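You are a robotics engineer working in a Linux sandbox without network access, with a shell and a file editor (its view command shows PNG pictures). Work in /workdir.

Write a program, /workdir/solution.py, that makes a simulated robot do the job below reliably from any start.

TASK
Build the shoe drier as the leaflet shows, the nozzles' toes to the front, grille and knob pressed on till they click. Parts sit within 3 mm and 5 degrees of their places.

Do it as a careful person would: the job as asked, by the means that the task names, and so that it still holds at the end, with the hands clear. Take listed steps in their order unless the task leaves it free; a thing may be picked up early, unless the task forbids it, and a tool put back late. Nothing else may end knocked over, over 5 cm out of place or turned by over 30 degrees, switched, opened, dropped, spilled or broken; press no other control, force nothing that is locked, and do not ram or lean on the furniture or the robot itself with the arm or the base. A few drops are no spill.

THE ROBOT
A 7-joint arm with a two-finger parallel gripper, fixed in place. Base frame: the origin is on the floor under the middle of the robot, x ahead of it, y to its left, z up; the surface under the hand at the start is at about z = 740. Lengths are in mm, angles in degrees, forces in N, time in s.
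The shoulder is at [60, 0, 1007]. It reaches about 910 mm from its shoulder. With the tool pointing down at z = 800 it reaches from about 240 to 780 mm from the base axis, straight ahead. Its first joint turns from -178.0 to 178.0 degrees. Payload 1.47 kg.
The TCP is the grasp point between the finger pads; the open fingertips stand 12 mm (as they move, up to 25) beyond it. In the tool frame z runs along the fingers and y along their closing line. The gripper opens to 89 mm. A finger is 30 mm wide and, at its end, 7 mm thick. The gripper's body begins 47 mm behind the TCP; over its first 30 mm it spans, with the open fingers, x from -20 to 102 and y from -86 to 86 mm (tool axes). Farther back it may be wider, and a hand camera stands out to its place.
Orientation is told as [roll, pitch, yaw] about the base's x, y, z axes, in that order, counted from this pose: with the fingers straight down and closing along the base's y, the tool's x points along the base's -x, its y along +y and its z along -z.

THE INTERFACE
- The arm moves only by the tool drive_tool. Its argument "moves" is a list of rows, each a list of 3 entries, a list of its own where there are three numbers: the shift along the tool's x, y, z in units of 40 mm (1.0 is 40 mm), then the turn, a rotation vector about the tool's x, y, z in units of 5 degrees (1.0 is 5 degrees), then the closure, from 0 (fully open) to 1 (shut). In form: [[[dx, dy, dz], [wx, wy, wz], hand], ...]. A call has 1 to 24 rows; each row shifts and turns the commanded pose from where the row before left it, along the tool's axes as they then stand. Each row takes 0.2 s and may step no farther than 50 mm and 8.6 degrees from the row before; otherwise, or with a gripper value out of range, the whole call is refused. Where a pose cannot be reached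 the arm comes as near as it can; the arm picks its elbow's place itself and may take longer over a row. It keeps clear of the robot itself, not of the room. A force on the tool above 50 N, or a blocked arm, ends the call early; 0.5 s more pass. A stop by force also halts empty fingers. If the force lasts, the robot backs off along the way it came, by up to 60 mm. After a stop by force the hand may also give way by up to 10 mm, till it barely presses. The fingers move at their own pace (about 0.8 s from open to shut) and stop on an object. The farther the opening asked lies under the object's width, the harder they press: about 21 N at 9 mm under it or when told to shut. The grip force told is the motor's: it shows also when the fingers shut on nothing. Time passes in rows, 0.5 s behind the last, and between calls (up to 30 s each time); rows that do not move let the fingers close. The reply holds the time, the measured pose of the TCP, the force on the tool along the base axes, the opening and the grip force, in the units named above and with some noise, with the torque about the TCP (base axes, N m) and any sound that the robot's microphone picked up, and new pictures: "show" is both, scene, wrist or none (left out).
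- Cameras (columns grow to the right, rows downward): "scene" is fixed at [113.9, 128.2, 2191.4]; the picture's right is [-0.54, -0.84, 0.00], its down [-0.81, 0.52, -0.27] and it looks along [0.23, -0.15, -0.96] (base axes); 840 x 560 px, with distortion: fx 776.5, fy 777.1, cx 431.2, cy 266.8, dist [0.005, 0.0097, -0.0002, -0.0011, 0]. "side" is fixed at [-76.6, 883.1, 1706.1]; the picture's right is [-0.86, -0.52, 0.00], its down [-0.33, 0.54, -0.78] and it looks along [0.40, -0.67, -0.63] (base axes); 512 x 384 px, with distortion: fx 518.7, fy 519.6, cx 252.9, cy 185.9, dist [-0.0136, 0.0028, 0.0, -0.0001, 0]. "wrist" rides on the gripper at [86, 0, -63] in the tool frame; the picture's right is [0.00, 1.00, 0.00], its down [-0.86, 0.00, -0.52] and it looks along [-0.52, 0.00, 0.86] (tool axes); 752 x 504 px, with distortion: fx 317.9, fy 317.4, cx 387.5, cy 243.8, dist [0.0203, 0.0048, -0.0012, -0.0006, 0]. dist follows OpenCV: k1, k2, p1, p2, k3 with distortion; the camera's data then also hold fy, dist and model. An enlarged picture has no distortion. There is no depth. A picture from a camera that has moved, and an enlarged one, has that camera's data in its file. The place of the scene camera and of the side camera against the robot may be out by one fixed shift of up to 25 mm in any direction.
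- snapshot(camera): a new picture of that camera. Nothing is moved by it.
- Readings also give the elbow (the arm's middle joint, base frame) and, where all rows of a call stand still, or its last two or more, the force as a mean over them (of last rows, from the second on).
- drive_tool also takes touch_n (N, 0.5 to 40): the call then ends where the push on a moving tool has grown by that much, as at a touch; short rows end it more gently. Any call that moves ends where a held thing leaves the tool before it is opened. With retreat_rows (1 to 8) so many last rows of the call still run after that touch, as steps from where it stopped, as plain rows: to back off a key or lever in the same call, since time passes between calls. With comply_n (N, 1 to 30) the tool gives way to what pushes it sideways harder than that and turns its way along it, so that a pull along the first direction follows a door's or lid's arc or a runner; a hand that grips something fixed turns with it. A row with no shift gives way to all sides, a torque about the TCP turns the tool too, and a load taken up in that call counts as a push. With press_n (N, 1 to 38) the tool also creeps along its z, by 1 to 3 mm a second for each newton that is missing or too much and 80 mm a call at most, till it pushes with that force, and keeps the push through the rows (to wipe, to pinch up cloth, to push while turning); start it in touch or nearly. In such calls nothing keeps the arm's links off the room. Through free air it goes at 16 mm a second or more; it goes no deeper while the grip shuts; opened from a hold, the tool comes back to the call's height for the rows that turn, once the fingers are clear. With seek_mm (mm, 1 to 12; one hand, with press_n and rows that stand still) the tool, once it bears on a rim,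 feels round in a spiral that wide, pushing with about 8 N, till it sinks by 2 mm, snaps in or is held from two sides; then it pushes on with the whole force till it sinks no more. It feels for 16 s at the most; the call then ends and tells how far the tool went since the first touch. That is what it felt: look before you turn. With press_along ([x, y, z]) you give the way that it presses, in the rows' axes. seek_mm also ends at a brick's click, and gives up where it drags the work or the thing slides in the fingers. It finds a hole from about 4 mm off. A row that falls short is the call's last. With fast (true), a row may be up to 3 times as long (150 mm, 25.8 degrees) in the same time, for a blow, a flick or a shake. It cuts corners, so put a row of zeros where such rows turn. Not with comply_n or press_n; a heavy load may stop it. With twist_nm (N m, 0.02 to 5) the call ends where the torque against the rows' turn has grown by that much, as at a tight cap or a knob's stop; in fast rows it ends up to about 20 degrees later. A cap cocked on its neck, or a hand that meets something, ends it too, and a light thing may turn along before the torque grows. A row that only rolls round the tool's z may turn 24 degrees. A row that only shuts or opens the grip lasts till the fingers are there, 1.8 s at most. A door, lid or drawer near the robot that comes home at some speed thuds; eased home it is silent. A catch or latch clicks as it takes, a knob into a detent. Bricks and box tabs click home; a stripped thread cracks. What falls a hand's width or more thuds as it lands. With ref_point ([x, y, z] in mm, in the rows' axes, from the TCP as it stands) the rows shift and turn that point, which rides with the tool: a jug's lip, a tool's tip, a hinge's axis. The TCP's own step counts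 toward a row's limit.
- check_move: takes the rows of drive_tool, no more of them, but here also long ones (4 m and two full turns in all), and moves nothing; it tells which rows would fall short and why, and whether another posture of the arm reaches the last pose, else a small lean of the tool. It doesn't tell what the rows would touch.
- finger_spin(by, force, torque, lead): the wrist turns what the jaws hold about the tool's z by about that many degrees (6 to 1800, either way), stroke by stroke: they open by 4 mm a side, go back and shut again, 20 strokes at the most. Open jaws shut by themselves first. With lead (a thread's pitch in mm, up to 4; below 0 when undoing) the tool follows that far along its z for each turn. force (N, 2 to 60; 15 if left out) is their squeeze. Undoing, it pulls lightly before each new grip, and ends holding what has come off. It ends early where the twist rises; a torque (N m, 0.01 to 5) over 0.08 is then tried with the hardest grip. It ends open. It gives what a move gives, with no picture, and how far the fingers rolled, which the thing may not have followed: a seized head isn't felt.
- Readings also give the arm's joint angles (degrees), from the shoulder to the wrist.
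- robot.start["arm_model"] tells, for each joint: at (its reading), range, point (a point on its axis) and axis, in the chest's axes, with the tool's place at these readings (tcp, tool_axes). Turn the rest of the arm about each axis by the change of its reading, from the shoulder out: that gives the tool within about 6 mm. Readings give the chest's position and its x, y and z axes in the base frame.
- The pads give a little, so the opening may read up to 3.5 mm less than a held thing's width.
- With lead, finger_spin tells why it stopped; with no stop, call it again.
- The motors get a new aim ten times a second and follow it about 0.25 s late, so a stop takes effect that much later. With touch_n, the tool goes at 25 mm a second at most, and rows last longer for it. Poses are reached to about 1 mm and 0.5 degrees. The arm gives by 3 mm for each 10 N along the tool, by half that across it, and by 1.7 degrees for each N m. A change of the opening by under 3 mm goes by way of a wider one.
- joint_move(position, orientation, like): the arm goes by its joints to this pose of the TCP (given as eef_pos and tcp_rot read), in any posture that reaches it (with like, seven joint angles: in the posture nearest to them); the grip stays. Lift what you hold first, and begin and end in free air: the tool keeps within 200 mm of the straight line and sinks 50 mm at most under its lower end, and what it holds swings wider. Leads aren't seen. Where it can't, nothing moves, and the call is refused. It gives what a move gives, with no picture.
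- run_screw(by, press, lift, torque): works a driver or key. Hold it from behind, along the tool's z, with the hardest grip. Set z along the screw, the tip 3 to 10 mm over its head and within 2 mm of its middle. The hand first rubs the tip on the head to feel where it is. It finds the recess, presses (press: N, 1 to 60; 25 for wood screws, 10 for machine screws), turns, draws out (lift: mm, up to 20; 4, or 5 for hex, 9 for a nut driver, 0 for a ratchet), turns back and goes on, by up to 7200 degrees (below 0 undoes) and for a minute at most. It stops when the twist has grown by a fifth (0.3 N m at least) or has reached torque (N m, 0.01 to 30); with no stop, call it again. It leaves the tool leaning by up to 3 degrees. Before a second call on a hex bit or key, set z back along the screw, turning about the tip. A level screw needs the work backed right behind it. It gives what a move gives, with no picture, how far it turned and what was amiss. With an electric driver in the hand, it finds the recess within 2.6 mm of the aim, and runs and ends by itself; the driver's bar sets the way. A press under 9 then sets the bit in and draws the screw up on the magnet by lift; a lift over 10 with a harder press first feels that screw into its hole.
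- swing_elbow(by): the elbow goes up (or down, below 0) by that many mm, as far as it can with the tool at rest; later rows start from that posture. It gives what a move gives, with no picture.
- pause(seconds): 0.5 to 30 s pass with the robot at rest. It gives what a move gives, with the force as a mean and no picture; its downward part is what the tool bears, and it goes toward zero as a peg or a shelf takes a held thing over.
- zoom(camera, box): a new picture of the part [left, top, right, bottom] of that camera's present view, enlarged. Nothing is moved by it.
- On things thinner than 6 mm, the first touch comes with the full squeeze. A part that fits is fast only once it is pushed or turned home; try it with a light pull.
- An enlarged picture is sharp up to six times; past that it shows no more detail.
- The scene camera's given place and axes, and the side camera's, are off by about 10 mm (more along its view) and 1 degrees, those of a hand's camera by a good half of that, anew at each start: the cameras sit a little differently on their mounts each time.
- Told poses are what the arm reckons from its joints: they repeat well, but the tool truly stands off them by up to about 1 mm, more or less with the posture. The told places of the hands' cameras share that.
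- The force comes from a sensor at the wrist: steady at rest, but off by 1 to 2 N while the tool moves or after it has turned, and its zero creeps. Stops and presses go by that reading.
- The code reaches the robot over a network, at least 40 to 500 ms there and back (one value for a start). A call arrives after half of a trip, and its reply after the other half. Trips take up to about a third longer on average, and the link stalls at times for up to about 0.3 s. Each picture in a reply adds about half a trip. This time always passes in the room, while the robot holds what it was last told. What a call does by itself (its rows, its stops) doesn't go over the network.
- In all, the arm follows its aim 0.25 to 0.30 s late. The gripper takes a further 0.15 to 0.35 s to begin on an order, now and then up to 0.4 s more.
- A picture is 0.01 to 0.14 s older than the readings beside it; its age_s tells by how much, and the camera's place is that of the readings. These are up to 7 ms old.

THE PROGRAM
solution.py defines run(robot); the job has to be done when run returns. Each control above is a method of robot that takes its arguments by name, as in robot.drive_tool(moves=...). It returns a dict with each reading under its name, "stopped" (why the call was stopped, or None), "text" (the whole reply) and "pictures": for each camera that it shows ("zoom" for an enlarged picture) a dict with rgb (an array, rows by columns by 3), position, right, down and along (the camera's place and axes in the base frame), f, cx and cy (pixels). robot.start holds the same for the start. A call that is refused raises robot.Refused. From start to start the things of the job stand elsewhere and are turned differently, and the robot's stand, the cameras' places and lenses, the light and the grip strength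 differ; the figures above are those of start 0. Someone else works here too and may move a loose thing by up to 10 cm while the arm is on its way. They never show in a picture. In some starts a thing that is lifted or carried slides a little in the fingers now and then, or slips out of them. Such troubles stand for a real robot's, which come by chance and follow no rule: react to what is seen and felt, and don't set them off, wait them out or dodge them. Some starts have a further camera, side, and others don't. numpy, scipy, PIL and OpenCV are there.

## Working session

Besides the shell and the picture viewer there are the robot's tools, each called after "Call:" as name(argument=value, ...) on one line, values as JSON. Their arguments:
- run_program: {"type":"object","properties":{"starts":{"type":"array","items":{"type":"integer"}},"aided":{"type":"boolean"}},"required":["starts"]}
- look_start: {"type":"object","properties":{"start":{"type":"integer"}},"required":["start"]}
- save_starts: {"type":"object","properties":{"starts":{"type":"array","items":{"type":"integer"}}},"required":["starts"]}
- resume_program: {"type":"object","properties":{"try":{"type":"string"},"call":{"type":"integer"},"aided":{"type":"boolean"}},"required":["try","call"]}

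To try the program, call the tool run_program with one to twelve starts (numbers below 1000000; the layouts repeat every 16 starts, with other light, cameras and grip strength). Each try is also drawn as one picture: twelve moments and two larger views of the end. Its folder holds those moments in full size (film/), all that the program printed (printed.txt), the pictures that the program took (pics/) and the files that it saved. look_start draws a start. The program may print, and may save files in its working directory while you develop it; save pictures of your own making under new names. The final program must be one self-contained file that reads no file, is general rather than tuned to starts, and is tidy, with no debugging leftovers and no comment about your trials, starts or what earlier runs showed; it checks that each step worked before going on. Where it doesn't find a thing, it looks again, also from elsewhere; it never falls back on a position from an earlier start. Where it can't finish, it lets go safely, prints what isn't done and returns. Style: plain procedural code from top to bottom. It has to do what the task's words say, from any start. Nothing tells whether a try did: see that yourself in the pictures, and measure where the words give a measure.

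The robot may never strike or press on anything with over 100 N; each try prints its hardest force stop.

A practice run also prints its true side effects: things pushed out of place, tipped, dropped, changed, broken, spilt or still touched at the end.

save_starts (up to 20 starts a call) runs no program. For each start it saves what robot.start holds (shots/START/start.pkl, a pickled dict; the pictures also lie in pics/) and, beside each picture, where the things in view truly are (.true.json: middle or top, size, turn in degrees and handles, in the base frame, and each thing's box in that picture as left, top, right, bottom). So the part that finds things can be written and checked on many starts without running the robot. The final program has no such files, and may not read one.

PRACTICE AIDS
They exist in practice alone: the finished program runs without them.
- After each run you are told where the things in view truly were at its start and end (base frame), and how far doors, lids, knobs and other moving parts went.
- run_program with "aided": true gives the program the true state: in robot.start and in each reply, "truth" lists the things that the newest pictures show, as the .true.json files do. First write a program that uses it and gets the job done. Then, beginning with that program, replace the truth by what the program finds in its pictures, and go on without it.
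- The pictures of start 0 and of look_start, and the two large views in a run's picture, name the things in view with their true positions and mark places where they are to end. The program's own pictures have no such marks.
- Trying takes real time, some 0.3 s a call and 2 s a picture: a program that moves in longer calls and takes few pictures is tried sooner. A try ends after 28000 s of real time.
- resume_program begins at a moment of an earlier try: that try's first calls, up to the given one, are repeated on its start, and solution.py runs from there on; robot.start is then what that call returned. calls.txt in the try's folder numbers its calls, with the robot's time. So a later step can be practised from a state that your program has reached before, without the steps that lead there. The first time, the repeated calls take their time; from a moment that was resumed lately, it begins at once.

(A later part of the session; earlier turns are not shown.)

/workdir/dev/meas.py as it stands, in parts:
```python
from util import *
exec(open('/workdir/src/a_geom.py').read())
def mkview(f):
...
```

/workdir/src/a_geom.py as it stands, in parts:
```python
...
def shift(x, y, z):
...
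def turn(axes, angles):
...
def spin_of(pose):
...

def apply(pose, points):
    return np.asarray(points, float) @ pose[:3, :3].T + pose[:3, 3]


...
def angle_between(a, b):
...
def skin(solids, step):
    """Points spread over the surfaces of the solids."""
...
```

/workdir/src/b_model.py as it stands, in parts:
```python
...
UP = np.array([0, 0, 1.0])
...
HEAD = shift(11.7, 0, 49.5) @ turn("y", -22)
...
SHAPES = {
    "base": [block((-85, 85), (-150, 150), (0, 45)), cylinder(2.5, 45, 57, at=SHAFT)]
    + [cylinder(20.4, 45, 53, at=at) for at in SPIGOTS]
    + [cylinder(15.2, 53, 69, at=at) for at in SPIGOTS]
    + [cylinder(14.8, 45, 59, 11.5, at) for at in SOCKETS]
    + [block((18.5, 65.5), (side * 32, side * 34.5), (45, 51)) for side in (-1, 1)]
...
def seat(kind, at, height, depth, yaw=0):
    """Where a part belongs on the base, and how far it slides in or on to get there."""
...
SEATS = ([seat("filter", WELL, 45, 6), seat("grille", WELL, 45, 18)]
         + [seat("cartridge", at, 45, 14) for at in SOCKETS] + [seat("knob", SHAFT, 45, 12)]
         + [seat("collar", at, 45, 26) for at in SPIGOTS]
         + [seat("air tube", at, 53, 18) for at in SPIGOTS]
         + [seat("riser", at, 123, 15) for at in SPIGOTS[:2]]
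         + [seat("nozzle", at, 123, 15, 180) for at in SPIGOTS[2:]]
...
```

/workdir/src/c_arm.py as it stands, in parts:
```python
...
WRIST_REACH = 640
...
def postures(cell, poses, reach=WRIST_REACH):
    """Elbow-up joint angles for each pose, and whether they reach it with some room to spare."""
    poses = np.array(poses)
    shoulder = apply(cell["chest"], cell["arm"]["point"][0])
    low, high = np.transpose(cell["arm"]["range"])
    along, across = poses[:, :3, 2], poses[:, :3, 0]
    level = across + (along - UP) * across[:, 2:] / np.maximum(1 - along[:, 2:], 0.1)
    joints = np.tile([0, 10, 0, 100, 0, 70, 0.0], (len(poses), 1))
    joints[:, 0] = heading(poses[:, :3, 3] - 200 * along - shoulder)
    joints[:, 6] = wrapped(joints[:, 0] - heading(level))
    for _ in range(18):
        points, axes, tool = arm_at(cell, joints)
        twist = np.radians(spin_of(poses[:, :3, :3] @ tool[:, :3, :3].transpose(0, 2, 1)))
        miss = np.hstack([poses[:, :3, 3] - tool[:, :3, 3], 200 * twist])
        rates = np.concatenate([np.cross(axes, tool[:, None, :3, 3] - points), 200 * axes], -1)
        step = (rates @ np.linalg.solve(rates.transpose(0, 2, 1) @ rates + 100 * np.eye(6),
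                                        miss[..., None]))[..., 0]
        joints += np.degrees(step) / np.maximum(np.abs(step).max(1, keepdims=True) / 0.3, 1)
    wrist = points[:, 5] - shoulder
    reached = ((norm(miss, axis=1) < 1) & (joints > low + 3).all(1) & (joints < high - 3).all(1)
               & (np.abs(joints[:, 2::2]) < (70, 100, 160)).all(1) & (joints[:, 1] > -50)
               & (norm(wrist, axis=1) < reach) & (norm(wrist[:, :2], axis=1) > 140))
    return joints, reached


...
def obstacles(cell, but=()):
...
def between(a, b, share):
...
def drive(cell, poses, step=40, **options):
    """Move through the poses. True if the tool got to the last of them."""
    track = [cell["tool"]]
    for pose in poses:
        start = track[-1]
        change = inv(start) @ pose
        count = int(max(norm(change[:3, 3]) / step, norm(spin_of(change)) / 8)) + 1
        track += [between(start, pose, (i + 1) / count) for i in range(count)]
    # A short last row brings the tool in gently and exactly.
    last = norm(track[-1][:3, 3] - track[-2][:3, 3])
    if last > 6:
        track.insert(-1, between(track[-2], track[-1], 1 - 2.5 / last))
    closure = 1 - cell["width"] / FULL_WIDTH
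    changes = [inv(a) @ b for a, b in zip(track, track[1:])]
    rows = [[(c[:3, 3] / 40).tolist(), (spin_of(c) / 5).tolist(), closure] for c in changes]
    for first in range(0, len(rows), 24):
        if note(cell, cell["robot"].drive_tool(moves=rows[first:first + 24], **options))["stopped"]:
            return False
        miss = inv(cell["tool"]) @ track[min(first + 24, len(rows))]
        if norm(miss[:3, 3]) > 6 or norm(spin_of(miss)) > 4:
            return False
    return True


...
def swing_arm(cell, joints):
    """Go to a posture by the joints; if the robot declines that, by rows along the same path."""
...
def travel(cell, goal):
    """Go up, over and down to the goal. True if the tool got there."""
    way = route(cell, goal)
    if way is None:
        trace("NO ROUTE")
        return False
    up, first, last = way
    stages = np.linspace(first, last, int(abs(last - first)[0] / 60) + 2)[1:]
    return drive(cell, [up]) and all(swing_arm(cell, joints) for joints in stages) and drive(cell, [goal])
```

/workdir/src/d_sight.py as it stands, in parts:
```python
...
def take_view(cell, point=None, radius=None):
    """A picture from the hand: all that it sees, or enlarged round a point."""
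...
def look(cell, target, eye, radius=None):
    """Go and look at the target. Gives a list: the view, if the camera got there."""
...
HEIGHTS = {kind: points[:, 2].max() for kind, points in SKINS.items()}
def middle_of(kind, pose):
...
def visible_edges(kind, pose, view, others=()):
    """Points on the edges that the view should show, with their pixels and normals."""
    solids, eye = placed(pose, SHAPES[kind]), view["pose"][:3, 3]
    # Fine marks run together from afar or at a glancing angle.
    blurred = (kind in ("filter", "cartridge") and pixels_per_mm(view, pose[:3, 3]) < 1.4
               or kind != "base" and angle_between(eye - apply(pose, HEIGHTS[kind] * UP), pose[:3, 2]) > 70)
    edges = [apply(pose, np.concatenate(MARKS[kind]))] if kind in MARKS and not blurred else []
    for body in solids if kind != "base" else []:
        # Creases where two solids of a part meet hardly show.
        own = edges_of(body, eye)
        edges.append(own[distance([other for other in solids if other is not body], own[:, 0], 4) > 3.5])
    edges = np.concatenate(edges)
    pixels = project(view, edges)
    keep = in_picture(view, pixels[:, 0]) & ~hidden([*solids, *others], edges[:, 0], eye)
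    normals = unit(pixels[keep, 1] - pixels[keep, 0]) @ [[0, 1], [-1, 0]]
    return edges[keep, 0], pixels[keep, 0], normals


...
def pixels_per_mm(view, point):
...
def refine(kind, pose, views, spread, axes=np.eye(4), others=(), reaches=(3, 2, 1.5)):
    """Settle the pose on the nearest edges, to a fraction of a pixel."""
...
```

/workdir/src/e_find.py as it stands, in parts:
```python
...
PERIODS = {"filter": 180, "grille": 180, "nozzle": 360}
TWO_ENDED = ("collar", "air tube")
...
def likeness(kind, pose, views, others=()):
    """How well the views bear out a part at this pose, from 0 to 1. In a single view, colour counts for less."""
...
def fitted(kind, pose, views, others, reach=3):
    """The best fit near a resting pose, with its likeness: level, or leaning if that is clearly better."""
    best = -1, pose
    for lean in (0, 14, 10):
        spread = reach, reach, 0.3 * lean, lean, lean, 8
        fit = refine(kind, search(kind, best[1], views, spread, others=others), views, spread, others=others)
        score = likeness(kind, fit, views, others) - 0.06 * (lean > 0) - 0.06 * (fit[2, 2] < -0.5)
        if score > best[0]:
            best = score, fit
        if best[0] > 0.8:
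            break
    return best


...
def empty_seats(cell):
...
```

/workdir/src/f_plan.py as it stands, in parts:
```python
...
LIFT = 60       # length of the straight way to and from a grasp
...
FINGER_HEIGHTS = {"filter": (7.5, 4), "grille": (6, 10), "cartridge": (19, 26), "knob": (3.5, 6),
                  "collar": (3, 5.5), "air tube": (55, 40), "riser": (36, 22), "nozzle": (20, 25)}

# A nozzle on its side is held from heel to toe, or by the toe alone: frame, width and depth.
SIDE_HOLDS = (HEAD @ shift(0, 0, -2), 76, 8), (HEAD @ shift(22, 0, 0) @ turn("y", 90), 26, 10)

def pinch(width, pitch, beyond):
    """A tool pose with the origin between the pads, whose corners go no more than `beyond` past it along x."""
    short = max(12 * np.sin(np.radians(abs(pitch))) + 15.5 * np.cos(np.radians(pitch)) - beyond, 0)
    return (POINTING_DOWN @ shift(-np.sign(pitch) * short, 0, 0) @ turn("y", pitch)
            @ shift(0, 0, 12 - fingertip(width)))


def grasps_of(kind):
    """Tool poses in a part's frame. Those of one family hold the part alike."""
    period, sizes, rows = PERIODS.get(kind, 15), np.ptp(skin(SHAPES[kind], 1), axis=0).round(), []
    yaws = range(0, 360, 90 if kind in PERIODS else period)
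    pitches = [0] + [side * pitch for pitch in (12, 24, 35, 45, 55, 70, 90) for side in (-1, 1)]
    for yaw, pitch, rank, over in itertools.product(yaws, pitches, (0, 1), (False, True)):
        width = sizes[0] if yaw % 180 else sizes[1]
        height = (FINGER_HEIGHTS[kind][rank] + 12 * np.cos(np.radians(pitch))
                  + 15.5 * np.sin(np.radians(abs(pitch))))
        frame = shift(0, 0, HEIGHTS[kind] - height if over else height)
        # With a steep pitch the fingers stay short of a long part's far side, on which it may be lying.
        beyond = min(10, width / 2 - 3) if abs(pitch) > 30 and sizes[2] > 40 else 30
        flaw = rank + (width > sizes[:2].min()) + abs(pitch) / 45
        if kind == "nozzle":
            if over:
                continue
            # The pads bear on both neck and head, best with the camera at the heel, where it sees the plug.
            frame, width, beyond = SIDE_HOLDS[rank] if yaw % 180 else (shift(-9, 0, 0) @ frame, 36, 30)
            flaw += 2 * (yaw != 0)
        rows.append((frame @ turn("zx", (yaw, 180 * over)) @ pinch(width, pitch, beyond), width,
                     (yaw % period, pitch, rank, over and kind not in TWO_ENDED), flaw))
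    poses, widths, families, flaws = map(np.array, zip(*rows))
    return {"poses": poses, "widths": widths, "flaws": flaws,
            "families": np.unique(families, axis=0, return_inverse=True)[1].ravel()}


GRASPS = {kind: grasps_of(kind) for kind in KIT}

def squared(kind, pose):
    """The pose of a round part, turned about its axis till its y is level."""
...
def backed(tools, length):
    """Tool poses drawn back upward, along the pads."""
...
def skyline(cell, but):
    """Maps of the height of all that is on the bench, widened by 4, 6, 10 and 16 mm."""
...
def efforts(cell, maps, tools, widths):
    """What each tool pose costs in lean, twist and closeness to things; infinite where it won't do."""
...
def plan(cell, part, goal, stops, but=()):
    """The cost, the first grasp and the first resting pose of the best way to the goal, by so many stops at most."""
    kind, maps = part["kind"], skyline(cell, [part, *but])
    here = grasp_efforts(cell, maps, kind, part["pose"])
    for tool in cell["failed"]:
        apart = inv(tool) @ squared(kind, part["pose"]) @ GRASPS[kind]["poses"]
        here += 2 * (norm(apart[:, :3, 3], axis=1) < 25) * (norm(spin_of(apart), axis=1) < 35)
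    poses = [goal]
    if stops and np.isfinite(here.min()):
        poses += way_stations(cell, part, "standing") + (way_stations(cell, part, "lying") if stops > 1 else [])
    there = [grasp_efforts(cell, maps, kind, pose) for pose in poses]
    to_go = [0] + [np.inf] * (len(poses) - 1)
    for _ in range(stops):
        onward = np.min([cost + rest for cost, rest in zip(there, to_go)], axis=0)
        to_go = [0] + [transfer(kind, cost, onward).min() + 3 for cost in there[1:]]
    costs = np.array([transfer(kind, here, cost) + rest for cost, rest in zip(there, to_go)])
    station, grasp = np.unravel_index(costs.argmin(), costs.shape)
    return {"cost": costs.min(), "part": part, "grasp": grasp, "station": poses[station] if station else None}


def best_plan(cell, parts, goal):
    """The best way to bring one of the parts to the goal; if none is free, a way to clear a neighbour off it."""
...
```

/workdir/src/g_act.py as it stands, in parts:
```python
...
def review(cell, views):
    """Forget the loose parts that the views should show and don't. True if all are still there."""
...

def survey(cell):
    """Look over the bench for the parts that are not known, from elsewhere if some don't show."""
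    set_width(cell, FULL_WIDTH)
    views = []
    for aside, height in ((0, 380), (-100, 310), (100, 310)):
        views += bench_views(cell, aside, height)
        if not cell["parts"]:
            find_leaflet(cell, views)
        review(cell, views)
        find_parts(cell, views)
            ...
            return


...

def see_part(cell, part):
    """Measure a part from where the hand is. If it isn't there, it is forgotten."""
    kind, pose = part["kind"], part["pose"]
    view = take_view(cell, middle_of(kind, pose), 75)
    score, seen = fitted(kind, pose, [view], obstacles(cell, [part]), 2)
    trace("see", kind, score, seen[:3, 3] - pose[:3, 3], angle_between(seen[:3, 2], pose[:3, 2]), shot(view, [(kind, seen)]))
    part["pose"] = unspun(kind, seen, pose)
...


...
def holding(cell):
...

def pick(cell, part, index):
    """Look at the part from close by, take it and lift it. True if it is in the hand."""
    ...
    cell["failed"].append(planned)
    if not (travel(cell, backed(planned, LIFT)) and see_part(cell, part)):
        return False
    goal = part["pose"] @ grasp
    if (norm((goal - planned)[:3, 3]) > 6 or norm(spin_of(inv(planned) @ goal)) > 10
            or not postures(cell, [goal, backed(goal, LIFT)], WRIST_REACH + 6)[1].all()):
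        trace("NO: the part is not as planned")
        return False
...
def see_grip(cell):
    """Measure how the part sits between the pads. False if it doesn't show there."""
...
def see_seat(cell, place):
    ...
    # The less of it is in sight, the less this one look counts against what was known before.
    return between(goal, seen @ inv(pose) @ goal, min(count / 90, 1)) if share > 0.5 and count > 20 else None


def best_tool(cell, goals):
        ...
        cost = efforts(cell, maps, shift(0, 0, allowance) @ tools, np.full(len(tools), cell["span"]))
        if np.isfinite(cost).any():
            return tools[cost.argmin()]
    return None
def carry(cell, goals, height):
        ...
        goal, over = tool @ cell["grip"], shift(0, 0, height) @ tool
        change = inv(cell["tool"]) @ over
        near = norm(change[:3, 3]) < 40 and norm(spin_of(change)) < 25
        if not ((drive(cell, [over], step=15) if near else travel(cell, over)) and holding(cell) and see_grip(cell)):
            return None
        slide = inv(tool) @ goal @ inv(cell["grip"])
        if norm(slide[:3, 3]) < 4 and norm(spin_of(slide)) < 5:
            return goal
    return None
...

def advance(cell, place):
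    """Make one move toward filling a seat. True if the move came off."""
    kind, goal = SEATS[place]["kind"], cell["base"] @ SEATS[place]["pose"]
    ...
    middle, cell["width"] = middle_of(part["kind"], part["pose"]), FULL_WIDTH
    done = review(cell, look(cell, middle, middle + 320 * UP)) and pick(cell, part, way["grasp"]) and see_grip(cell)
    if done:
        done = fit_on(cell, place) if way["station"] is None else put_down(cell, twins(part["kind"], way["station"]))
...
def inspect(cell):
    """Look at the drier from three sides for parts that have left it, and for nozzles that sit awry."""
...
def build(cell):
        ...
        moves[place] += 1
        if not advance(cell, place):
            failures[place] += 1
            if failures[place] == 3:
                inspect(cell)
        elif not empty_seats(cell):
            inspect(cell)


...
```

View /workdir/dev/o1.png

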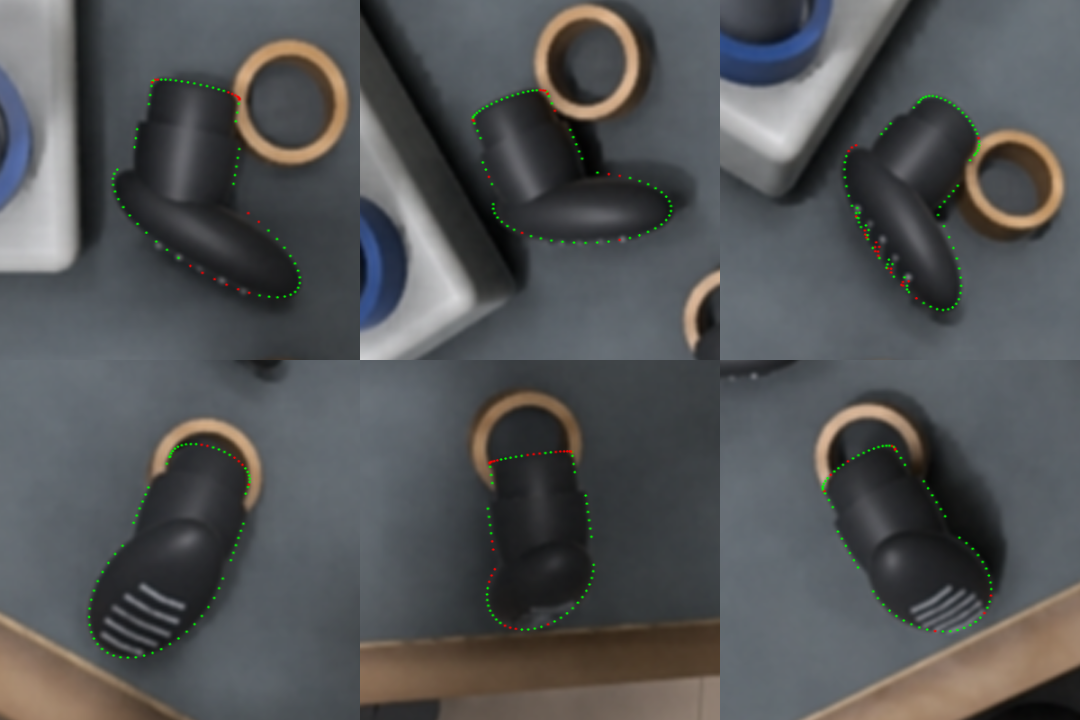

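```bash
cd /workdir; python - <<'E'
p='src/d_sight.py'; s=open(p).read()
s=s.replace('''    blurred = (kind in ("filter", "cartridge") and pixels_per_mm(view, pose[:3, 3]) < 1.4
               or kind != "base" and angle_between(eye - apply(pose, HEIGHTS[kind] * UP), pose[:3, 2]) > 70)
''','''    face = pose @ (HEAD if kind == "nozzle" else shift(0, 0, HEIGHTS[kind]))
    blurred = (kind in ("filter", "cartridge") and pixels_per_mm(view, pose[:3, 3]) < 1.4
               or kind != "base" and angle_between(eye - face[:3, 3], face[:3, 2]) > 70)
''')
open(p,'w').write(s)
p='src/e_find.py'; s=open(p).read()
s=s.replace("for lean in (0, 14, 10):","for lean in (0, 14, 10, 5):")
open(p,'w').write(s)

p='src/f_plan.py'; s=open(p).read()
a=s.index("# A nozzle on its side is held"); b=s.index("def pinch")
s=s[:a]+'''# A nozzle on its side is held from heel to toe, from end to end or across the neck: frame and width.
SIDE_HOLDS = ((HEAD @ shift(0, 0, -2), 75), (shift(-6, 0, 31.5) @ turn("y", 90), 63),
              (shift(0, 0, 11) @ turn("x", 180), 36))


'''+s[b:]
a=s.index("def grasps_of"); b=s.index("GRASPS = ")
s=s[:a]+'''def holds_of(kind, pitch):
    """The ways to hold a part with the fingers at this pitch: tool pose, width, family and flaw of each."""
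    period, sizes, holds = PERIODS.get(kind, 15), np.ptp(skin(SHAPES[kind], 1), axis=0).round(), []
    yaws = range(0, 360, period // 2 if kind in PERIODS else period)
    for yaw, rank, over in itertools.product(yaws, (0, 1), (False, True)):
        width = sizes[0] if yaw % 180 else sizes[1]
        height = (FINGER_HEIGHTS[kind][rank] + 12 * np.cos(np.radians(pitch))
                  + 15.5 * np.sin(np.radians(abs(pitch))))
        frame = shift(0, 0, HEIGHTS[kind] - height if over else height) @ turn("zx", (yaw, 180 * over))
        family = yaw % period, pitch, rank, over and kind not in TWO_ENDED
        if kind != "nozzle":
            # With a steep pitch the fingers stay short of a long part's far side, on which it may be lying.
            beyond = min(10, width / 2 - 3) if abs(pitch) > 30 and sizes[2] > 40 else 30
            holds.append((frame @ pinch(width, pitch, beyond), width, family, rank + (width > sizes[:2].min())))
        elif not over:
            # The pads bear on both neck and head, best with the camera at the heel, where it sees the plug.
            holds.append((shift(-9, 0, 0) @ frame @ pinch(36, pitch, 30), 36, family, rank + 2 * (yaw != 0)))
    for (rank, (frame, width)), yaw in itertools.product(enumerate(SIDE_HOLDS * (kind == "nozzle")), (90, 270)):
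        holds.append((frame @ turn("z", yaw) @ pinch(width, pitch, 9), width, (yaw, pitch, rank, False), 2))
    return holds


def grasps_of(kind):
    """Tool poses in a part's frame. Those of one family hold the part alike."""
    pitches = [0] + [side * pitch for pitch in (12, 24, 35, 45, 55, 70, 90) for side in (-1, 1)]
    poses, widths, families, flaws = map(np.array, zip(*[hold for pitch in pitches for hold in holds_of(kind, pitch)]))
    return {"poses": poses, "widths": widths, "flaws": flaws + np.abs(families[:, 1]) / 45,
            "families": np.unique(families, axis=0, return_inverse=True)[1].ravel()}


'''+s[b:]
open(p,'w').write(s)

p='src/c_arm.py'; s=open(p).read()
s=s.replace("& (joints[:, 1] > -50)\n","& (joints[:, 1] > -50) & (np.abs(joints[:, 5]) > 10)\n")
s=s.replace('''    return drive(cell, [up]) and all(swing_arm(cell, joints) for joints in stages) and drive(cell, [goal])
''','''    if not (drive(cell, [up]) and all(swing_arm(cell, joints) for joints in stages)):
        return False
    return drive(cell, [goal]) or not cell["reply"]["stopped"] and drive(cell, [goal], step=10)
''')
open(p,'w').write(s)

p='src/g_act.py'; s=open(p).read()
s=s.replace('''def see_part(cell, part):
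    """Measure a part from where the hand is. If it isn't there, it is forgotten."""
    kind, pose = part["kind"], part["pose"]
    view = take_view(cell, middle_of(kind, pose), 75)
    score, seen = fitted(kind, pose, [view], obstacles(cell, [part]), 2)
''','''def see_part(cell, part, earlier=()):
    """Measure a part from where the hand is, helped by earlier views. If it isn't there, it is forgotten."""
    kind, pose, others = part["kind"], part["pose"], obstacles(cell, [part])
    view = take_view(cell, middle_of(kind, pose), 75)
    seen = fitted(kind, pose, [view, *earlier], others, 2)[1]
    seen = refine(kind, seen, [view], (1, 1, 0, 0, 0, 1), others=others)
    score = likeness(kind, seen, [view], others)
''')
s=s.replace("def pick(cell, part, index):","def pick(cell, part, index, views):").replace("and see_part(cell, part)):\n        return False\n    goal","and see_part(cell, part, views)):\n        return False\n    goal")
s=s.replace('''    if (norm((goal - planned)[:3, 3]) > 6 or norm(spin_of(inv(planned) @ goal)) > 10
            or not postures(cell, [goal, backed(goal, LIFT)], WRIST_REACH + 6)[1].all()):
''','''    if close(goal, planned, 5, 8):
        free = postures(cell, [goal, backed(goal, LIFT)], WRIST_REACH + 6)[1].all()
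    else:
        free = np.isfinite(efforts(cell, skyline(cell, [part]), goal[None], np.array([cell["span"]]))[0])
    if not free:
''')
s=s.replace('''        change = inv(cell["tool"]) @ over
        near = norm(change[:3, 3]) < 40 and norm(spin_of(change)) < 25
        if not ((drive(cell, [over], step=15) if near else travel(cell, over)) and holding(cell) and see_grip(cell)):
            return None
        slide = inv(tool) @ goal @ inv(cell["grip"])
        if norm(slide[:3, 3]) < 4 and norm(spin_of(slide)) < 5:
''','''        arrived = drive(cell, [over], step=15) if close(cell["tool"], over, 40, 25) else travel(cell, over)
        if not (arrived and holding(cell) and see_grip(cell)):
            return None
        if close(tool, goal @ inv(cell["grip"]), 4, 5):
''')
s=s.replace('''        if np.isfinite(cost).any():
            return tools[cost.argmin()]''','''        if np.isfinite(cost).any():
            return tools[(cost - close(cell["tool"], tools, 90, 20)).argmin()]''')
s=s.replace('''    return between(goal, seen @ inv(pose) @ goal, min(count / 90, 1)) if share > 0.5 and count > 20 else None
''','''    trust = np.clip((share * count - 45) / 45, 0, 1)
    return between(goal, seen @ inv(pose) @ goal, trust) if share > 0.4 or count < 70 else None
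''')
s=s.replace('''def advance(cell, place):
    """Make one move toward filling a seat. True if the move came off."""''','''def advance(cell, place, looked_round):
    """Make one move toward filling a seat. True if the move came off."""''')
s=s.replace('''    done = review(cell, look(cell, middle, middle + 320 * UP)) and pick(cell, part, way["grasp"]) and see_grip(cell)
''','''    views = look(cell, middle, middle + 320 * UP)
    done = (looked_round or review(cell, views)) and pick(cell, part, way["grasp"], views) and see_grip(cell)
''')
s=s.replace('''    survey(cell)
    while empty_seats(cell):''','''    survey(cell)
    done = True
    while empty_seats(cell):''')
s=s.replace('''        if not advance(cell, place):
            failures[place] += 1
            if failures[place] == 3:
                inspect(cell)
        elif not empty_seats(cell):
            inspect(cell)
''','''        done = advance(cell, place, looked_round=not done)
        failures[place] += not done
        if not empty_seats(cell) or not done and failures[place] == 3:
            inspect(cell)
''')
open(p,'w').write(s)
p='src/a_geom.py'; s=open(p).read()
s=s.replace('''def apply(pose''','''def close(a, b, mm, degrees):
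    change = inv(a) @ b
    return (norm(change[..., :3, 3], axis=-1) < mm) & (norm(spin_of(change), axis=-1) < degrees)


def apply(pose''',1)
open(p,'w').write(s)
p='src/c_arm.py'; s=open(p).read()
s=s.replace('''        miss = inv(cell["tool"]) @ track[min(first + 24, len(rows))]
        if norm(miss[:3, 3]) > 6 or norm(spin_of(miss)) > 4:
''','''        if not close(cell["tool"], track[min(first + 24, len(rows))], 6, 4):
''')
open(p,'w').write(s)
p='src/f_plan.py'; s=open(p).read()
s=s.replace('''        apart = inv(tool) @ squared(kind, part["pose"]) @ GRASPS[kind]["poses"]
        here += 2 * (norm(apart[:, :3, 3], axis=1) < 25) * (norm(spin_of(apart), axis=1) < 35)
''','''        here += 2 * close(tool, squared(kind, part["pose"]) @ GRASPS[kind]["poses"], 25, 35)
''')
open(p,'w').write(s)
E
sh dev/build.sh; time python -c "import solution"; cd dev; cat >> t21.py <<'E'
goal=cell['base']@SEATS[empty_seats(cell)[0]]['pose']; cell['failed']=[]
for p in cell['parts'][n:]:
  for it in range(4):
    w=best_plan(cell,[p],goal)
    if w is None: print('none'); break
    G=GRASPS[w['part']['kind']]; print('plan',w['part'] is p,round(w['cost'],1),G['widths'][w['grasp']],G['poses'][w['grasp']][:3,2],None if w['station'] is None else w['station'][2])
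    if w['station'] is None: break
    w['part']['pose']=w['station']
E
export OMP_NUM_THREADS=1; (python t21.py 015_start28 576 588 x | grep -v -E "True \[|stray" | cut -c1-110; python t6.py 0 1 3 4 5 6 7 > a.txt ) & python t6.py 2 8 9 10 11 12 13 14 15 > b.txt; wait; cat a.txt b.txt | python -c "
import sys,re
for l in sys.stdin: print(l.split()[:2], re.findall(r'FAIL\w+|>?\w+:[\d.]+/p[3-9]\dw\d+|>\w+:[\d.]+',l))"
```

```text
GONE nozzle [ 410.76 -174.84  749.9 ] 0.16 
fit nozzle standing 0.34 False [ 406.43 -175.7   773.54] [-0.04  0.21  0.98]
fit nozzle standing 0.29 False [ 358.74 -173.46  784.03] [ 0. -0.  1.]
fit nozzle standing 0.21 False [ 492.26 -127.    784.03] [-0.  0.  1.]
fit nozzle lying 0.75 False [ 497.27 -134.71  767.8 ] [ 0.18  0.98 -0.04]
fit nozzle lying 0.34 False [ 406.43 -175.7   773.54] [-0.04  0.21  0.98]
fit nozzle lying 0.31 False [ 373.1  -184.84  767.8 ] [ 0.18  0.98 -0.04]
fit nozzle lying 0.29 False [ 398.17 -179.97  767.8 ] [ 0.18 -0.98 -0.04]
fit nozzle lying 0.29 False [ 358.74 -173.46  784.03] [ 0. -0.  1.]
fit nozzle leaning 0.76 False [ 379.81 -175.83  788.09] [-0.95 -0.15  0.26]
3 32.485339403152466
plan True 21.1 63 [-0.34 -0.94  0.  ] [  0.18   0.98  -0.04 769.14]
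plan True 10.9 75 [ 0.26 -0.71 -0.66] [  0.    0.    1.  749.9]
plan True 0.0 36 [ 0.  0. -1.] None
plan True 10.0 36 [ 0.41  0.   -0.91] None
['0', '11'] ['air:7.5/p45w36']
['1', '11'] []
['3', '11'] ['ris:6.3/p55w36']
['4', '11'] ['air:7.6/p55w36']
['5', '13'] []
['6', '11'] ['ris:6.8/p55w36']
['7', '16'] ['>ris:11.2', 'ris:4.9/p55w36']
['2', '18'] ['>air:0.8', 'fil:6.3/p45w61', 'col:5.8/p35w54', 'FAILnozzle']
['8', '10'] []
['9', '11'] []
['10', '11'] ['ris:6.1/p55w36']
['11', '11'] ['air:5.5/p45w36', 'air:6.1/p55w36']
['12', '14'] ['>ris:11.4/p90w36', 'ris:6.2/p55w36']
['13', '11'] []
['14', '13'] []
['15', '12'] ['air:6.7/p35w36']
real	0m1.135s
user	0m1.206s
sys	0m0.088s
```

```bash
cd /workdir && ls && ls src dev | head -100 && wc -l src/*.py && cat dev/tail.py && cat dev/build.sh
```

```text
dev
pics
runs
shots
solution.py
src
start0
v
dev:
a.txt
b.txt
build.sh
cal.pkl
cal2.pkl
cell0.pkl
cell1.pkl
cell10.pkl
cell11.pkl
cell12.pkl
cell13.pkl
cell14.pkl
cell15.pkl
cell2.pkl
cell3.pkl
cell4.pkl
cell5.pkl
cell6.pkl
cell7.pkl
cell8.pkl
cell9.pkl
e1.py
e2.py
e3.py
lg.sh
m1.py
m2.py
m3.py
m4.py
m5.py
m6.py
m7.py
meas.py
mo.py
mont.py
o1.png
o_cartridge.png
o_knob.png
o_nozzle.png
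o_riser.png
off.py
rep.py
slides.py
sum.sh
t1.py
t10.py
t11.py
t12.py
t13.py
t14.py
t15.py
t16.py
t17.py
t18.py
t19.py
t2.py
t20.py
t21.py
t3.py
t4.py
t5.py
t6.py
t7.py
t8.py
t9.py
tail.py
util.py
x1.py
x2.py
xlib.py

src:
a_geom.py
b_model.py
c_arm.py
d_sight.py
e_find.py
f_plan.py
g_act.py
  205 src/a_geom.py
  100 src/b_model.py
  179 src/c_arm.py
  341 src/d_sight.py
  225 src/e_find.py
  182 src/f_plan.py
  380 src/g_act.py
 1612 total


# ---- development aids
import pickle as _pickle, time as _time
np.set_printoptions(precision=2, suppress=True, linewidth=200)
_S = {"n": 0, "calls": 0, "t": 0}
def _fmt(a):
    if isinstance(a, (float, np.floating)): return f"{a:.2f}"
    if isinstance(a, (list, tuple)): return "[" + " ".join(_fmt(x) for x in a) + "]"
    return str(a)
def trace(*a):
    s = f"{_S['calls']:3d} {_S['t']:6.1f} " + " ".join(_fmt(x) for x in a)
    open("log.txt", "a").write(s + "\n")
def shot(view, items, others=()):
    im = np.clip(view['image'][:, :, ::-1], 0, 255).astype(np.uint8).copy()
    for kind, pose in items:
        _, px, n = visible_edges(kind, pose, view, list(view['fingers']) + list(others))
        for p, g in zip(px, edge_gaps(view, px, n)):
            cv2.circle(im, tuple(np.round(p * 16).astype(int).tolist()), 16, (0, 255, 0) if g < 1.6 else (0, 0, 255), -1, cv2.LINE_AA, 4)
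    _S["n"] += 1
    name = f"s{_S['n']:03d}.jpg"; cv2.imwrite(name, im)
    return name
class _Spy:
    def __init__(self, robot): self._r = robot; self.start = robot.start; self.Refused = robot.Refused
    def __getattr__(self, name):
        f = getattr(self._r, name)
        def call(**k):
            r = f(**k); _S["calls"] += 1; _S["t"] = r.get("time", _S["t"])
            o = {a: b for a, b in k.items() if a != "moves"}
            open("replies.txt", "a").write(f"--- {_S['calls']} {name} rows={len(k.get('moves', []))} {o}\n{r['text']}\n")
            if r.get("stopped") and "as much as was asked" not in r["stopped"]: trace("STOPPED", r["stopped"])
            extra = [l for l in r["text"].splitlines() if "sound" in l.lower() or "heard" in l.lower()]
            if extra: trace("SOUND", extra)
            if name == "zoom" and "cell" in _S:
                _pickle.dump({a: b for a, b in _S["cell"].items() if a != "robot"}, open(f"c{_S['calls']:03d}.pkl", "wb"))
            return r
        return call
_run, _new_cell = run, new_cell
def new_cell(robot):
    _S["cell"] = _new_cell(robot); return _S["cell"]
def run(robot):
    _run(_Spy(robot)); trace("END cpu", _time.process_time())
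#!/bin/sh
cd /workdir && cat src/[a-x]_*.py dev/tail.py > solution.py && python3 -c "import solution"
```

```bash
cd /workdir && cat src/a_geom.py src/b_model.py
```

```text
"""Build the shoe drier in the leaflet's order, by sight and by touch.

Lengths are in mm, angles in degrees and forces in N; a pose is a 4 x 4 matrix.
"""
import itertools
import re

import cv2
import numpy as np
from numpy.linalg import inv, norm
from scipy.optimize import least_squares
from scipy.spatial import KDTree
from scipy.spatial.transform import Rotation


# ---------------------------------------------------------------- poses

def shift(x, y, z):
    pose = np.eye(4)
    pose[:3, 3] = x, y, z
    return pose


def turn(axes, angles):
    pose = np.eye(4)
    pose[:3, :3] = Rotation.from_euler(axes, angles, degrees=True).as_matrix()
    return pose


def spin(vector):
    pose = np.eye(4)
    pose[:3, :3] = Rotation.from_rotvec(vector, degrees=True).as_matrix()
    return pose


def spin_of(pose):
    return Rotation.from_matrix(pose[..., :3, :3]).as_rotvec(degrees=True)


def moved_to(pose, point):
    return shift(*(point - pose[:3, 3])) @ pose


def close(a, b, mm, degrees):
    change = inv(a) @ b
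    return (norm(change[..., :3, 3], axis=-1) < mm) & (norm(spin_of(change), axis=-1) < degrees)


def apply(pose, points):
    return np.asarray(points, float) @ pose[:3, :3].T + pose[:3, 3]


def unit(vectors):
    return vectors / np.maximum(norm(vectors, axis=-1, keepdims=True), 1e-9)


def heading(vector):
    return np.degrees(np.arctan2(vector[..., 1], vector[..., 0]))


def wrapped(angle):
    return (angle + 180) % 360 - 180


def angle_between(a, b):
    return np.degrees(np.arccos(np.clip(unit(a) @ unit(b), -1, 1)))


def swing(a, b):
    """The shortest turn that takes direction a to direction b."""
    return spin(unit(np.cross(a, b)) * angle_between(a, b))


def grid(*axes):
    return np.stack(np.meshgrid(*axes, indexing="ij"), -1).astype(float)


# ---------------------------------------------------------------- solids

# A solid's form lists the groups of axes in which it is round.
BOX, ROUND, EGG = ([0], [1], [2]), ([0, 1], [2]), ([0, 1, 2],)


def solid(form, pose, half, bore=0):
    return {"form": form, "pose": pose, "half": np.array(half, float), "bore": bore}


def cylinder(radius, low, high, bore=0, at=(0, 0)):
    return solid(ROUND, shift(*at, (low + high) / 2), (radius, radius, (high - low) / 2), bore)


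def block(xs, ys, zs):
    ends = np.array([xs, ys, zs], float)
    return solid(BOX, shift(*ends.mean(1)), np.ptp(ends, axis=1) / 2)


def placed(pose, solids):
    return [dict(body, pose=pose @ body["pose"]) for body in solids]


def local(body, points):
    return (points - body["pose"][:3, 3]) @ body["pose"][:3, :3]


def distance(solids, points, within=1e4):
    """Distance of each point from the nearest solid (negative inside), up to `within`."""
    nearest = np.full(points.shape[:-1], float(within))
    flat = points.reshape(-1, 3)
    low, high = flat.min(0, initial=1e6) - within, flat.max(0, initial=-1e6) + within
    for body in solids:
        middle, extent = body["pose"][:3, 3], np.abs(body["pose"][:3, :3]) @ body["half"]
        if (middle + extent < low).any() or (middle - extent > high).any():
            continue
        q, half = local(body, points), body["half"]
        if body["form"] == EGG:
            scale = norm(q / half, axis=-1) + 1e-9
            gap = scale * (scale - 1) / (norm(q / half ** 2, axis=-1) + 1e-9)
        else:
            gaps = np.array([norm(q[..., axes], axis=-1) - half[axes[0]] for axes in body["form"]])
            if body["bore"]:
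                gaps[0] = np.maximum(gaps[0], body["bore"] - half[0] - gaps[0])
            gap = norm(np.maximum(gaps, 0), axis=0) + np.minimum(gaps.max(0), 0)
        nearest = np.minimum(nearest, gap)
    return nearest


def passage(start, way):
    """Where lines enter and leave the unit ball."""
    a, b = (way * way).sum(-1) + 1e-12, (start * way).sum(-1)
    root = np.sqrt(np.maximum(b * b - a * ((start * start).sum(-1) - 1), 0))
    return (-b - root) / a, (-b + root) / a


def crossing(body, points, ends):
    """Where the lines from the points to their ends enter and leave a solid, its bore included."""
    start, half = local(body, points), body["half"] - 0.2
    way = local(body, ends) - start
    spans = np.array([passage(start[..., axes] / half[axes], way[..., axes] / half[axes])
                      for axes in body["form"]])
    return np.maximum(spans[:, 0].max(0), 0), np.minimum(spans[:, 1].min(0), 1)


def hidden(solids, points, eye):
    """Which of the points the solids hide from the eye."""
    covered = np.zeros(len(points), bool)
    for body in solids:
        first, last = crossing(body, points, eye)
        through = last > first
        if body["bore"]:
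            start, end = (local(body, at)[..., :2] / (body["bore"] + 0.2) for at in (points, eye))
            enter, leave = passage(start, end - start)
            through &= (first < enter) | (last > leave)
        covered |= through
    return covered


# An edge is an array of points, each paired with a second one a little farther along it.

def circle(radius, height, at=(0, 0)):
    angles = np.linspace(0, 2 * np.pi, int(np.clip(3 * radius, 6, 48)), endpoint=False)
    angles = angles[:, None] + [0, 0.01]
    return np.stack([at[0] + radius * np.cos(angles), at[1] + radius * np.sin(angles),
                     np.full(angles.shape, height)], -1)


def line(a, b, step=3):
    a, b = np.array(a, float), np.array(b, float)
    count = int(np.clip(norm(b - a) / step, 2, 30))
    along = (np.arange(count)[:, None] + [0.5, 0.55]) / count
    return a + along[..., None] * (b - a)


def edges_of(body, eye):
    """The creases of a solid, and its contour as seen from the eye."""
    half, eye = body["half"], local(body, eye)
    if body["form"] == BOX:
        corners = np.array(list(itertools.product((-1, 1), repeat=3)))
        edges = [line(a * half, b * half) for a, b in itertools.combinations(corners, 2)
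                 if (a != b).sum() == 1]
    elif body["form"] == ROUND:
        edges = [circle(radius, z) for radius in (half[0], body["bore"]) if radius
                 for z in (-half[2], half[2])]
        if norm(eye[:2]) > half[0]:
            aside = np.arccos(half[0] / norm(eye[:2]))
            for angle in np.arctan2(eye[1], eye[0]) + np.array([-aside, aside]):
                x, y = half[0] * np.cos(angle), half[0] * np.sin(angle)
                edges.append(line((x, y, -half[2]), (x, y, half[2])))
    else:
        near = min(1 / norm(eye / half), 0.9)
        rim = circle(20 * np.sqrt(1 - near ** 2), 20 * near) / 20
        edges = [apply(swing(np.array([0, 0, 1.0]), eye / half), rim) * half]
    return apply(body["pose"], np.concatenate(edges))


def skin(solids, step):
    """Points spread over the surfaces of the solids."""
    points = []
    for body in solids:
        cube = grid(*[np.linspace(-1, 1, int(np.ceil(2 * half / step)) + 1) for half in body["half"]])
        cube = cube[np.abs(cube).max(-1) == 1]
        for axes in body["form"]:
            cube[:, axes] = unit(cube[:, axes]) * np.abs(cube[:, axes]).max(1, keepdims=True)
        cube *= body["half"]
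        points.append(apply(body["pose"], cube[norm(cube[:, :2], axis=1) >= body["bore"]]))
    return np.concatenate(points)


# ---------------------------------------------------------------- the kit and the bench

UP = np.array([0, 0, 1.0])

# A part's frame lies in the middle of its foot with z up; a nozzle's toe points along x.
# Chamfers on the feet are left out. The base's frame has x to its back and y to its left.
HEAD = shift(11.7, 0, 49.5) @ turn("y", -22)
HEAD_HALF = np.array([38.1, 18.9, 13.5])
RIBS = [np.array([x + side, y, HEAD_HALF[2] * np.sqrt(1 - ((x + side) / 38) ** 2 - (y / 19) ** 2)])
        for x in (-12.5, -4.5, 3.5, 12.1, 21.2) for side in (-1.1, 1.1) for y in (-4, 0, 4)]
SPIGOTS = [(x, y) for x in (45, -45) for y in (110, -110)]
SOCKETS = [(-36, 46), (-36, -46)]
SHAFT, WELL = (-46, 0), (42, 0)

SHAPES = {
    "base": [block((-85, 85), (-150, 150), (0, 45)), cylinder(2.5, 45, 57, at=SHAFT)]
    + [cylinder(20.4, 45, 53, at=at) for at in SPIGOTS]
    + [cylinder(15.2, 53, 69, at=at) for at in SPIGOTS]
    + [cylinder(14.8, 45, 59, 11.5, at) for at in SOCKETS]
    + [block((18.5, 65.5), (side * 32, side * 34.5), (45, 51)) for side in (-1, 1)]
    + [block((42 + side * 21, 42 + side * 23.5), (-32, 32), (45, 51)) for side in (-1, 1)],
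    "filter": [block((-19.6, 19.6), (-30.6, 30.6), (0.4, 17.6))],
    "grille": [block((-27.1, 27.1), (-38.1, 38.1), (0, 24))],
    "cartridge": [cylinder(10.7, 1.4, 43.7)],
    "knob": [cylinder(14.8, 0.8, 17.2)],
    "collar": [cylinder(27, 0, 16, 21)],
    "air tube": [cylinder(18, 0, 85, 15.85)],
    "riser": [cylinder(18, 15, 65, 15.85), cylinder(15.25, 3, 15)],
    "nozzle": [cylinder(18, 15, 39), cylinder(15.25, 3, 15), solid(EGG, HEAD, HEAD_HALF)],
}

# Edges that show on a part besides those of its solids.
MARKS = {
    "base": [circle(12, 71, at) for at in SPIGOTS] + [circle(11.4, 59, at) for at in SOCKETS],
    "filter": [line((-16, y, 18.1), (16, y, 18.1), 10) for y in np.arange(-27, 28, 2)],
    "grille": [line((-23, y + side, 24), (23, y + side, 24), 15)
               for y in np.linspace(-32.6, 32.6, 10) for side in (-1.7, 1.7)],
    "cartridge": [circle(1.2, 43.8)],
    "nozzle": [apply(HEAD, [[point, point + (0, 0.1, 0)] for point in RIBS])],
}


def seat(kind, at, height, depth, yaw=0):
    """Where a part belongs on the base, and how far it slides in or on to get there."""
    return {"kind": kind, "pose": shift(*at, height) @ turn("z", yaw), "depth": depth}


# The leaflet's steps in their order. The risers go on the two back tubes.
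SEATS = ([seat("filter", WELL, 45, 6), seat("grille", WELL, 45, 18)]
         + [seat("cartridge", at, 45, 14) for at in SOCKETS] + [seat("knob", SHAFT, 45, 12)]
         + [seat("collar", at, 45, 26) for at in SPIGOTS]
         + [seat("air tube", at, 53, 18) for at in SPIGOTS]
         + [seat("riser", at, 123, 15) for at in SPIGOTS[:2]]
         + [seat("nozzle", at, 123, 15, 180) for at in SPIGOTS[2:]]
         + [seat("nozzle", at, 173, 15, 180) for at in SPIGOTS[:2]])
CLICKING = ("grille", "knob")

# The bench, in the frame of the base as it stands at first.
HOLDERS = [(x, y) for x in (-23.5, -138.5) for y in (-225, -335)]
MAT = block((-226, 116), (-409, 409), (-10, 0))
TABLE = [block((-254, 530), (-600, 488), (-60, -10)), block((-254, 124), (-600, 600), (-60, -10))]
SHELF = block((133, 560), (496, 1400), (-750, 1200))
BENCH = [MAT, *TABLE, SHELF] + [cylinder(21, 0, 16, 16.3, at) for at in HOLDERS]

# The leaflet's frame lies in the middle of its lower edge, with x up the page.
LEAFLET = [block((0, 305), (-212, 212), (-6, 2))]


# ---------------------------------------------------------------- the hand

FULL_WIDTH = 89
POINTING_DOWN = np.diag([-1.0, 1, -1, 1])
CAMERA = shift(86, 0, -63) @ turn("y", -31.1) @ turn("z", 90)

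# The hand may cover the foot of the picture. This is that strip, in the camera's frame.
HOOD = [block((-40, 40), (13.5, 30), (19, 20))]


def fingertip(width):
    """How far the fingertips stand beyond the TCP; they swing on links 55 mm long."""
    return np.sqrt(55 ** 2 - (width / 2 - 9) ** 2) - 29.7


def finger_solids(width):
    tip, y = fingertip(width), width / 2
    lean = np.degrees(np.arcsin((y - 9) / 55))
    finger = [block((-15.5, 15.5), (y, y + 7), (tip - 40, tip)),
              block((-15.5, 15.5), (y + 2, y + 12), (tip - 40, tip - 17)),
              block((-17, 17), (y + 3, y + 19), (tip - 54, tip - 38)),
              block((-15, 15), (y + 10, y + 34), (tip - 69, tip - 50)),
              solid(BOX, shift(0, 28, -83) @ turn("x", -lean) @ shift(0, 0, 22), (17, 16, 26))]
    return finger + placed(turn("z", 180), finger)


def body_solids():
    return [block((-20, 20), (-50, 50), (-100, -66)), block((-38, 38), (-50, 50), (-150, -85)),
            solid(BOX, CAMERA @ shift(0, 0, -10), (24, 22, 16)),
            solid(BOX, shift(62, 0, -112) @ turn("y", 42), (8, 12, 45))]
```

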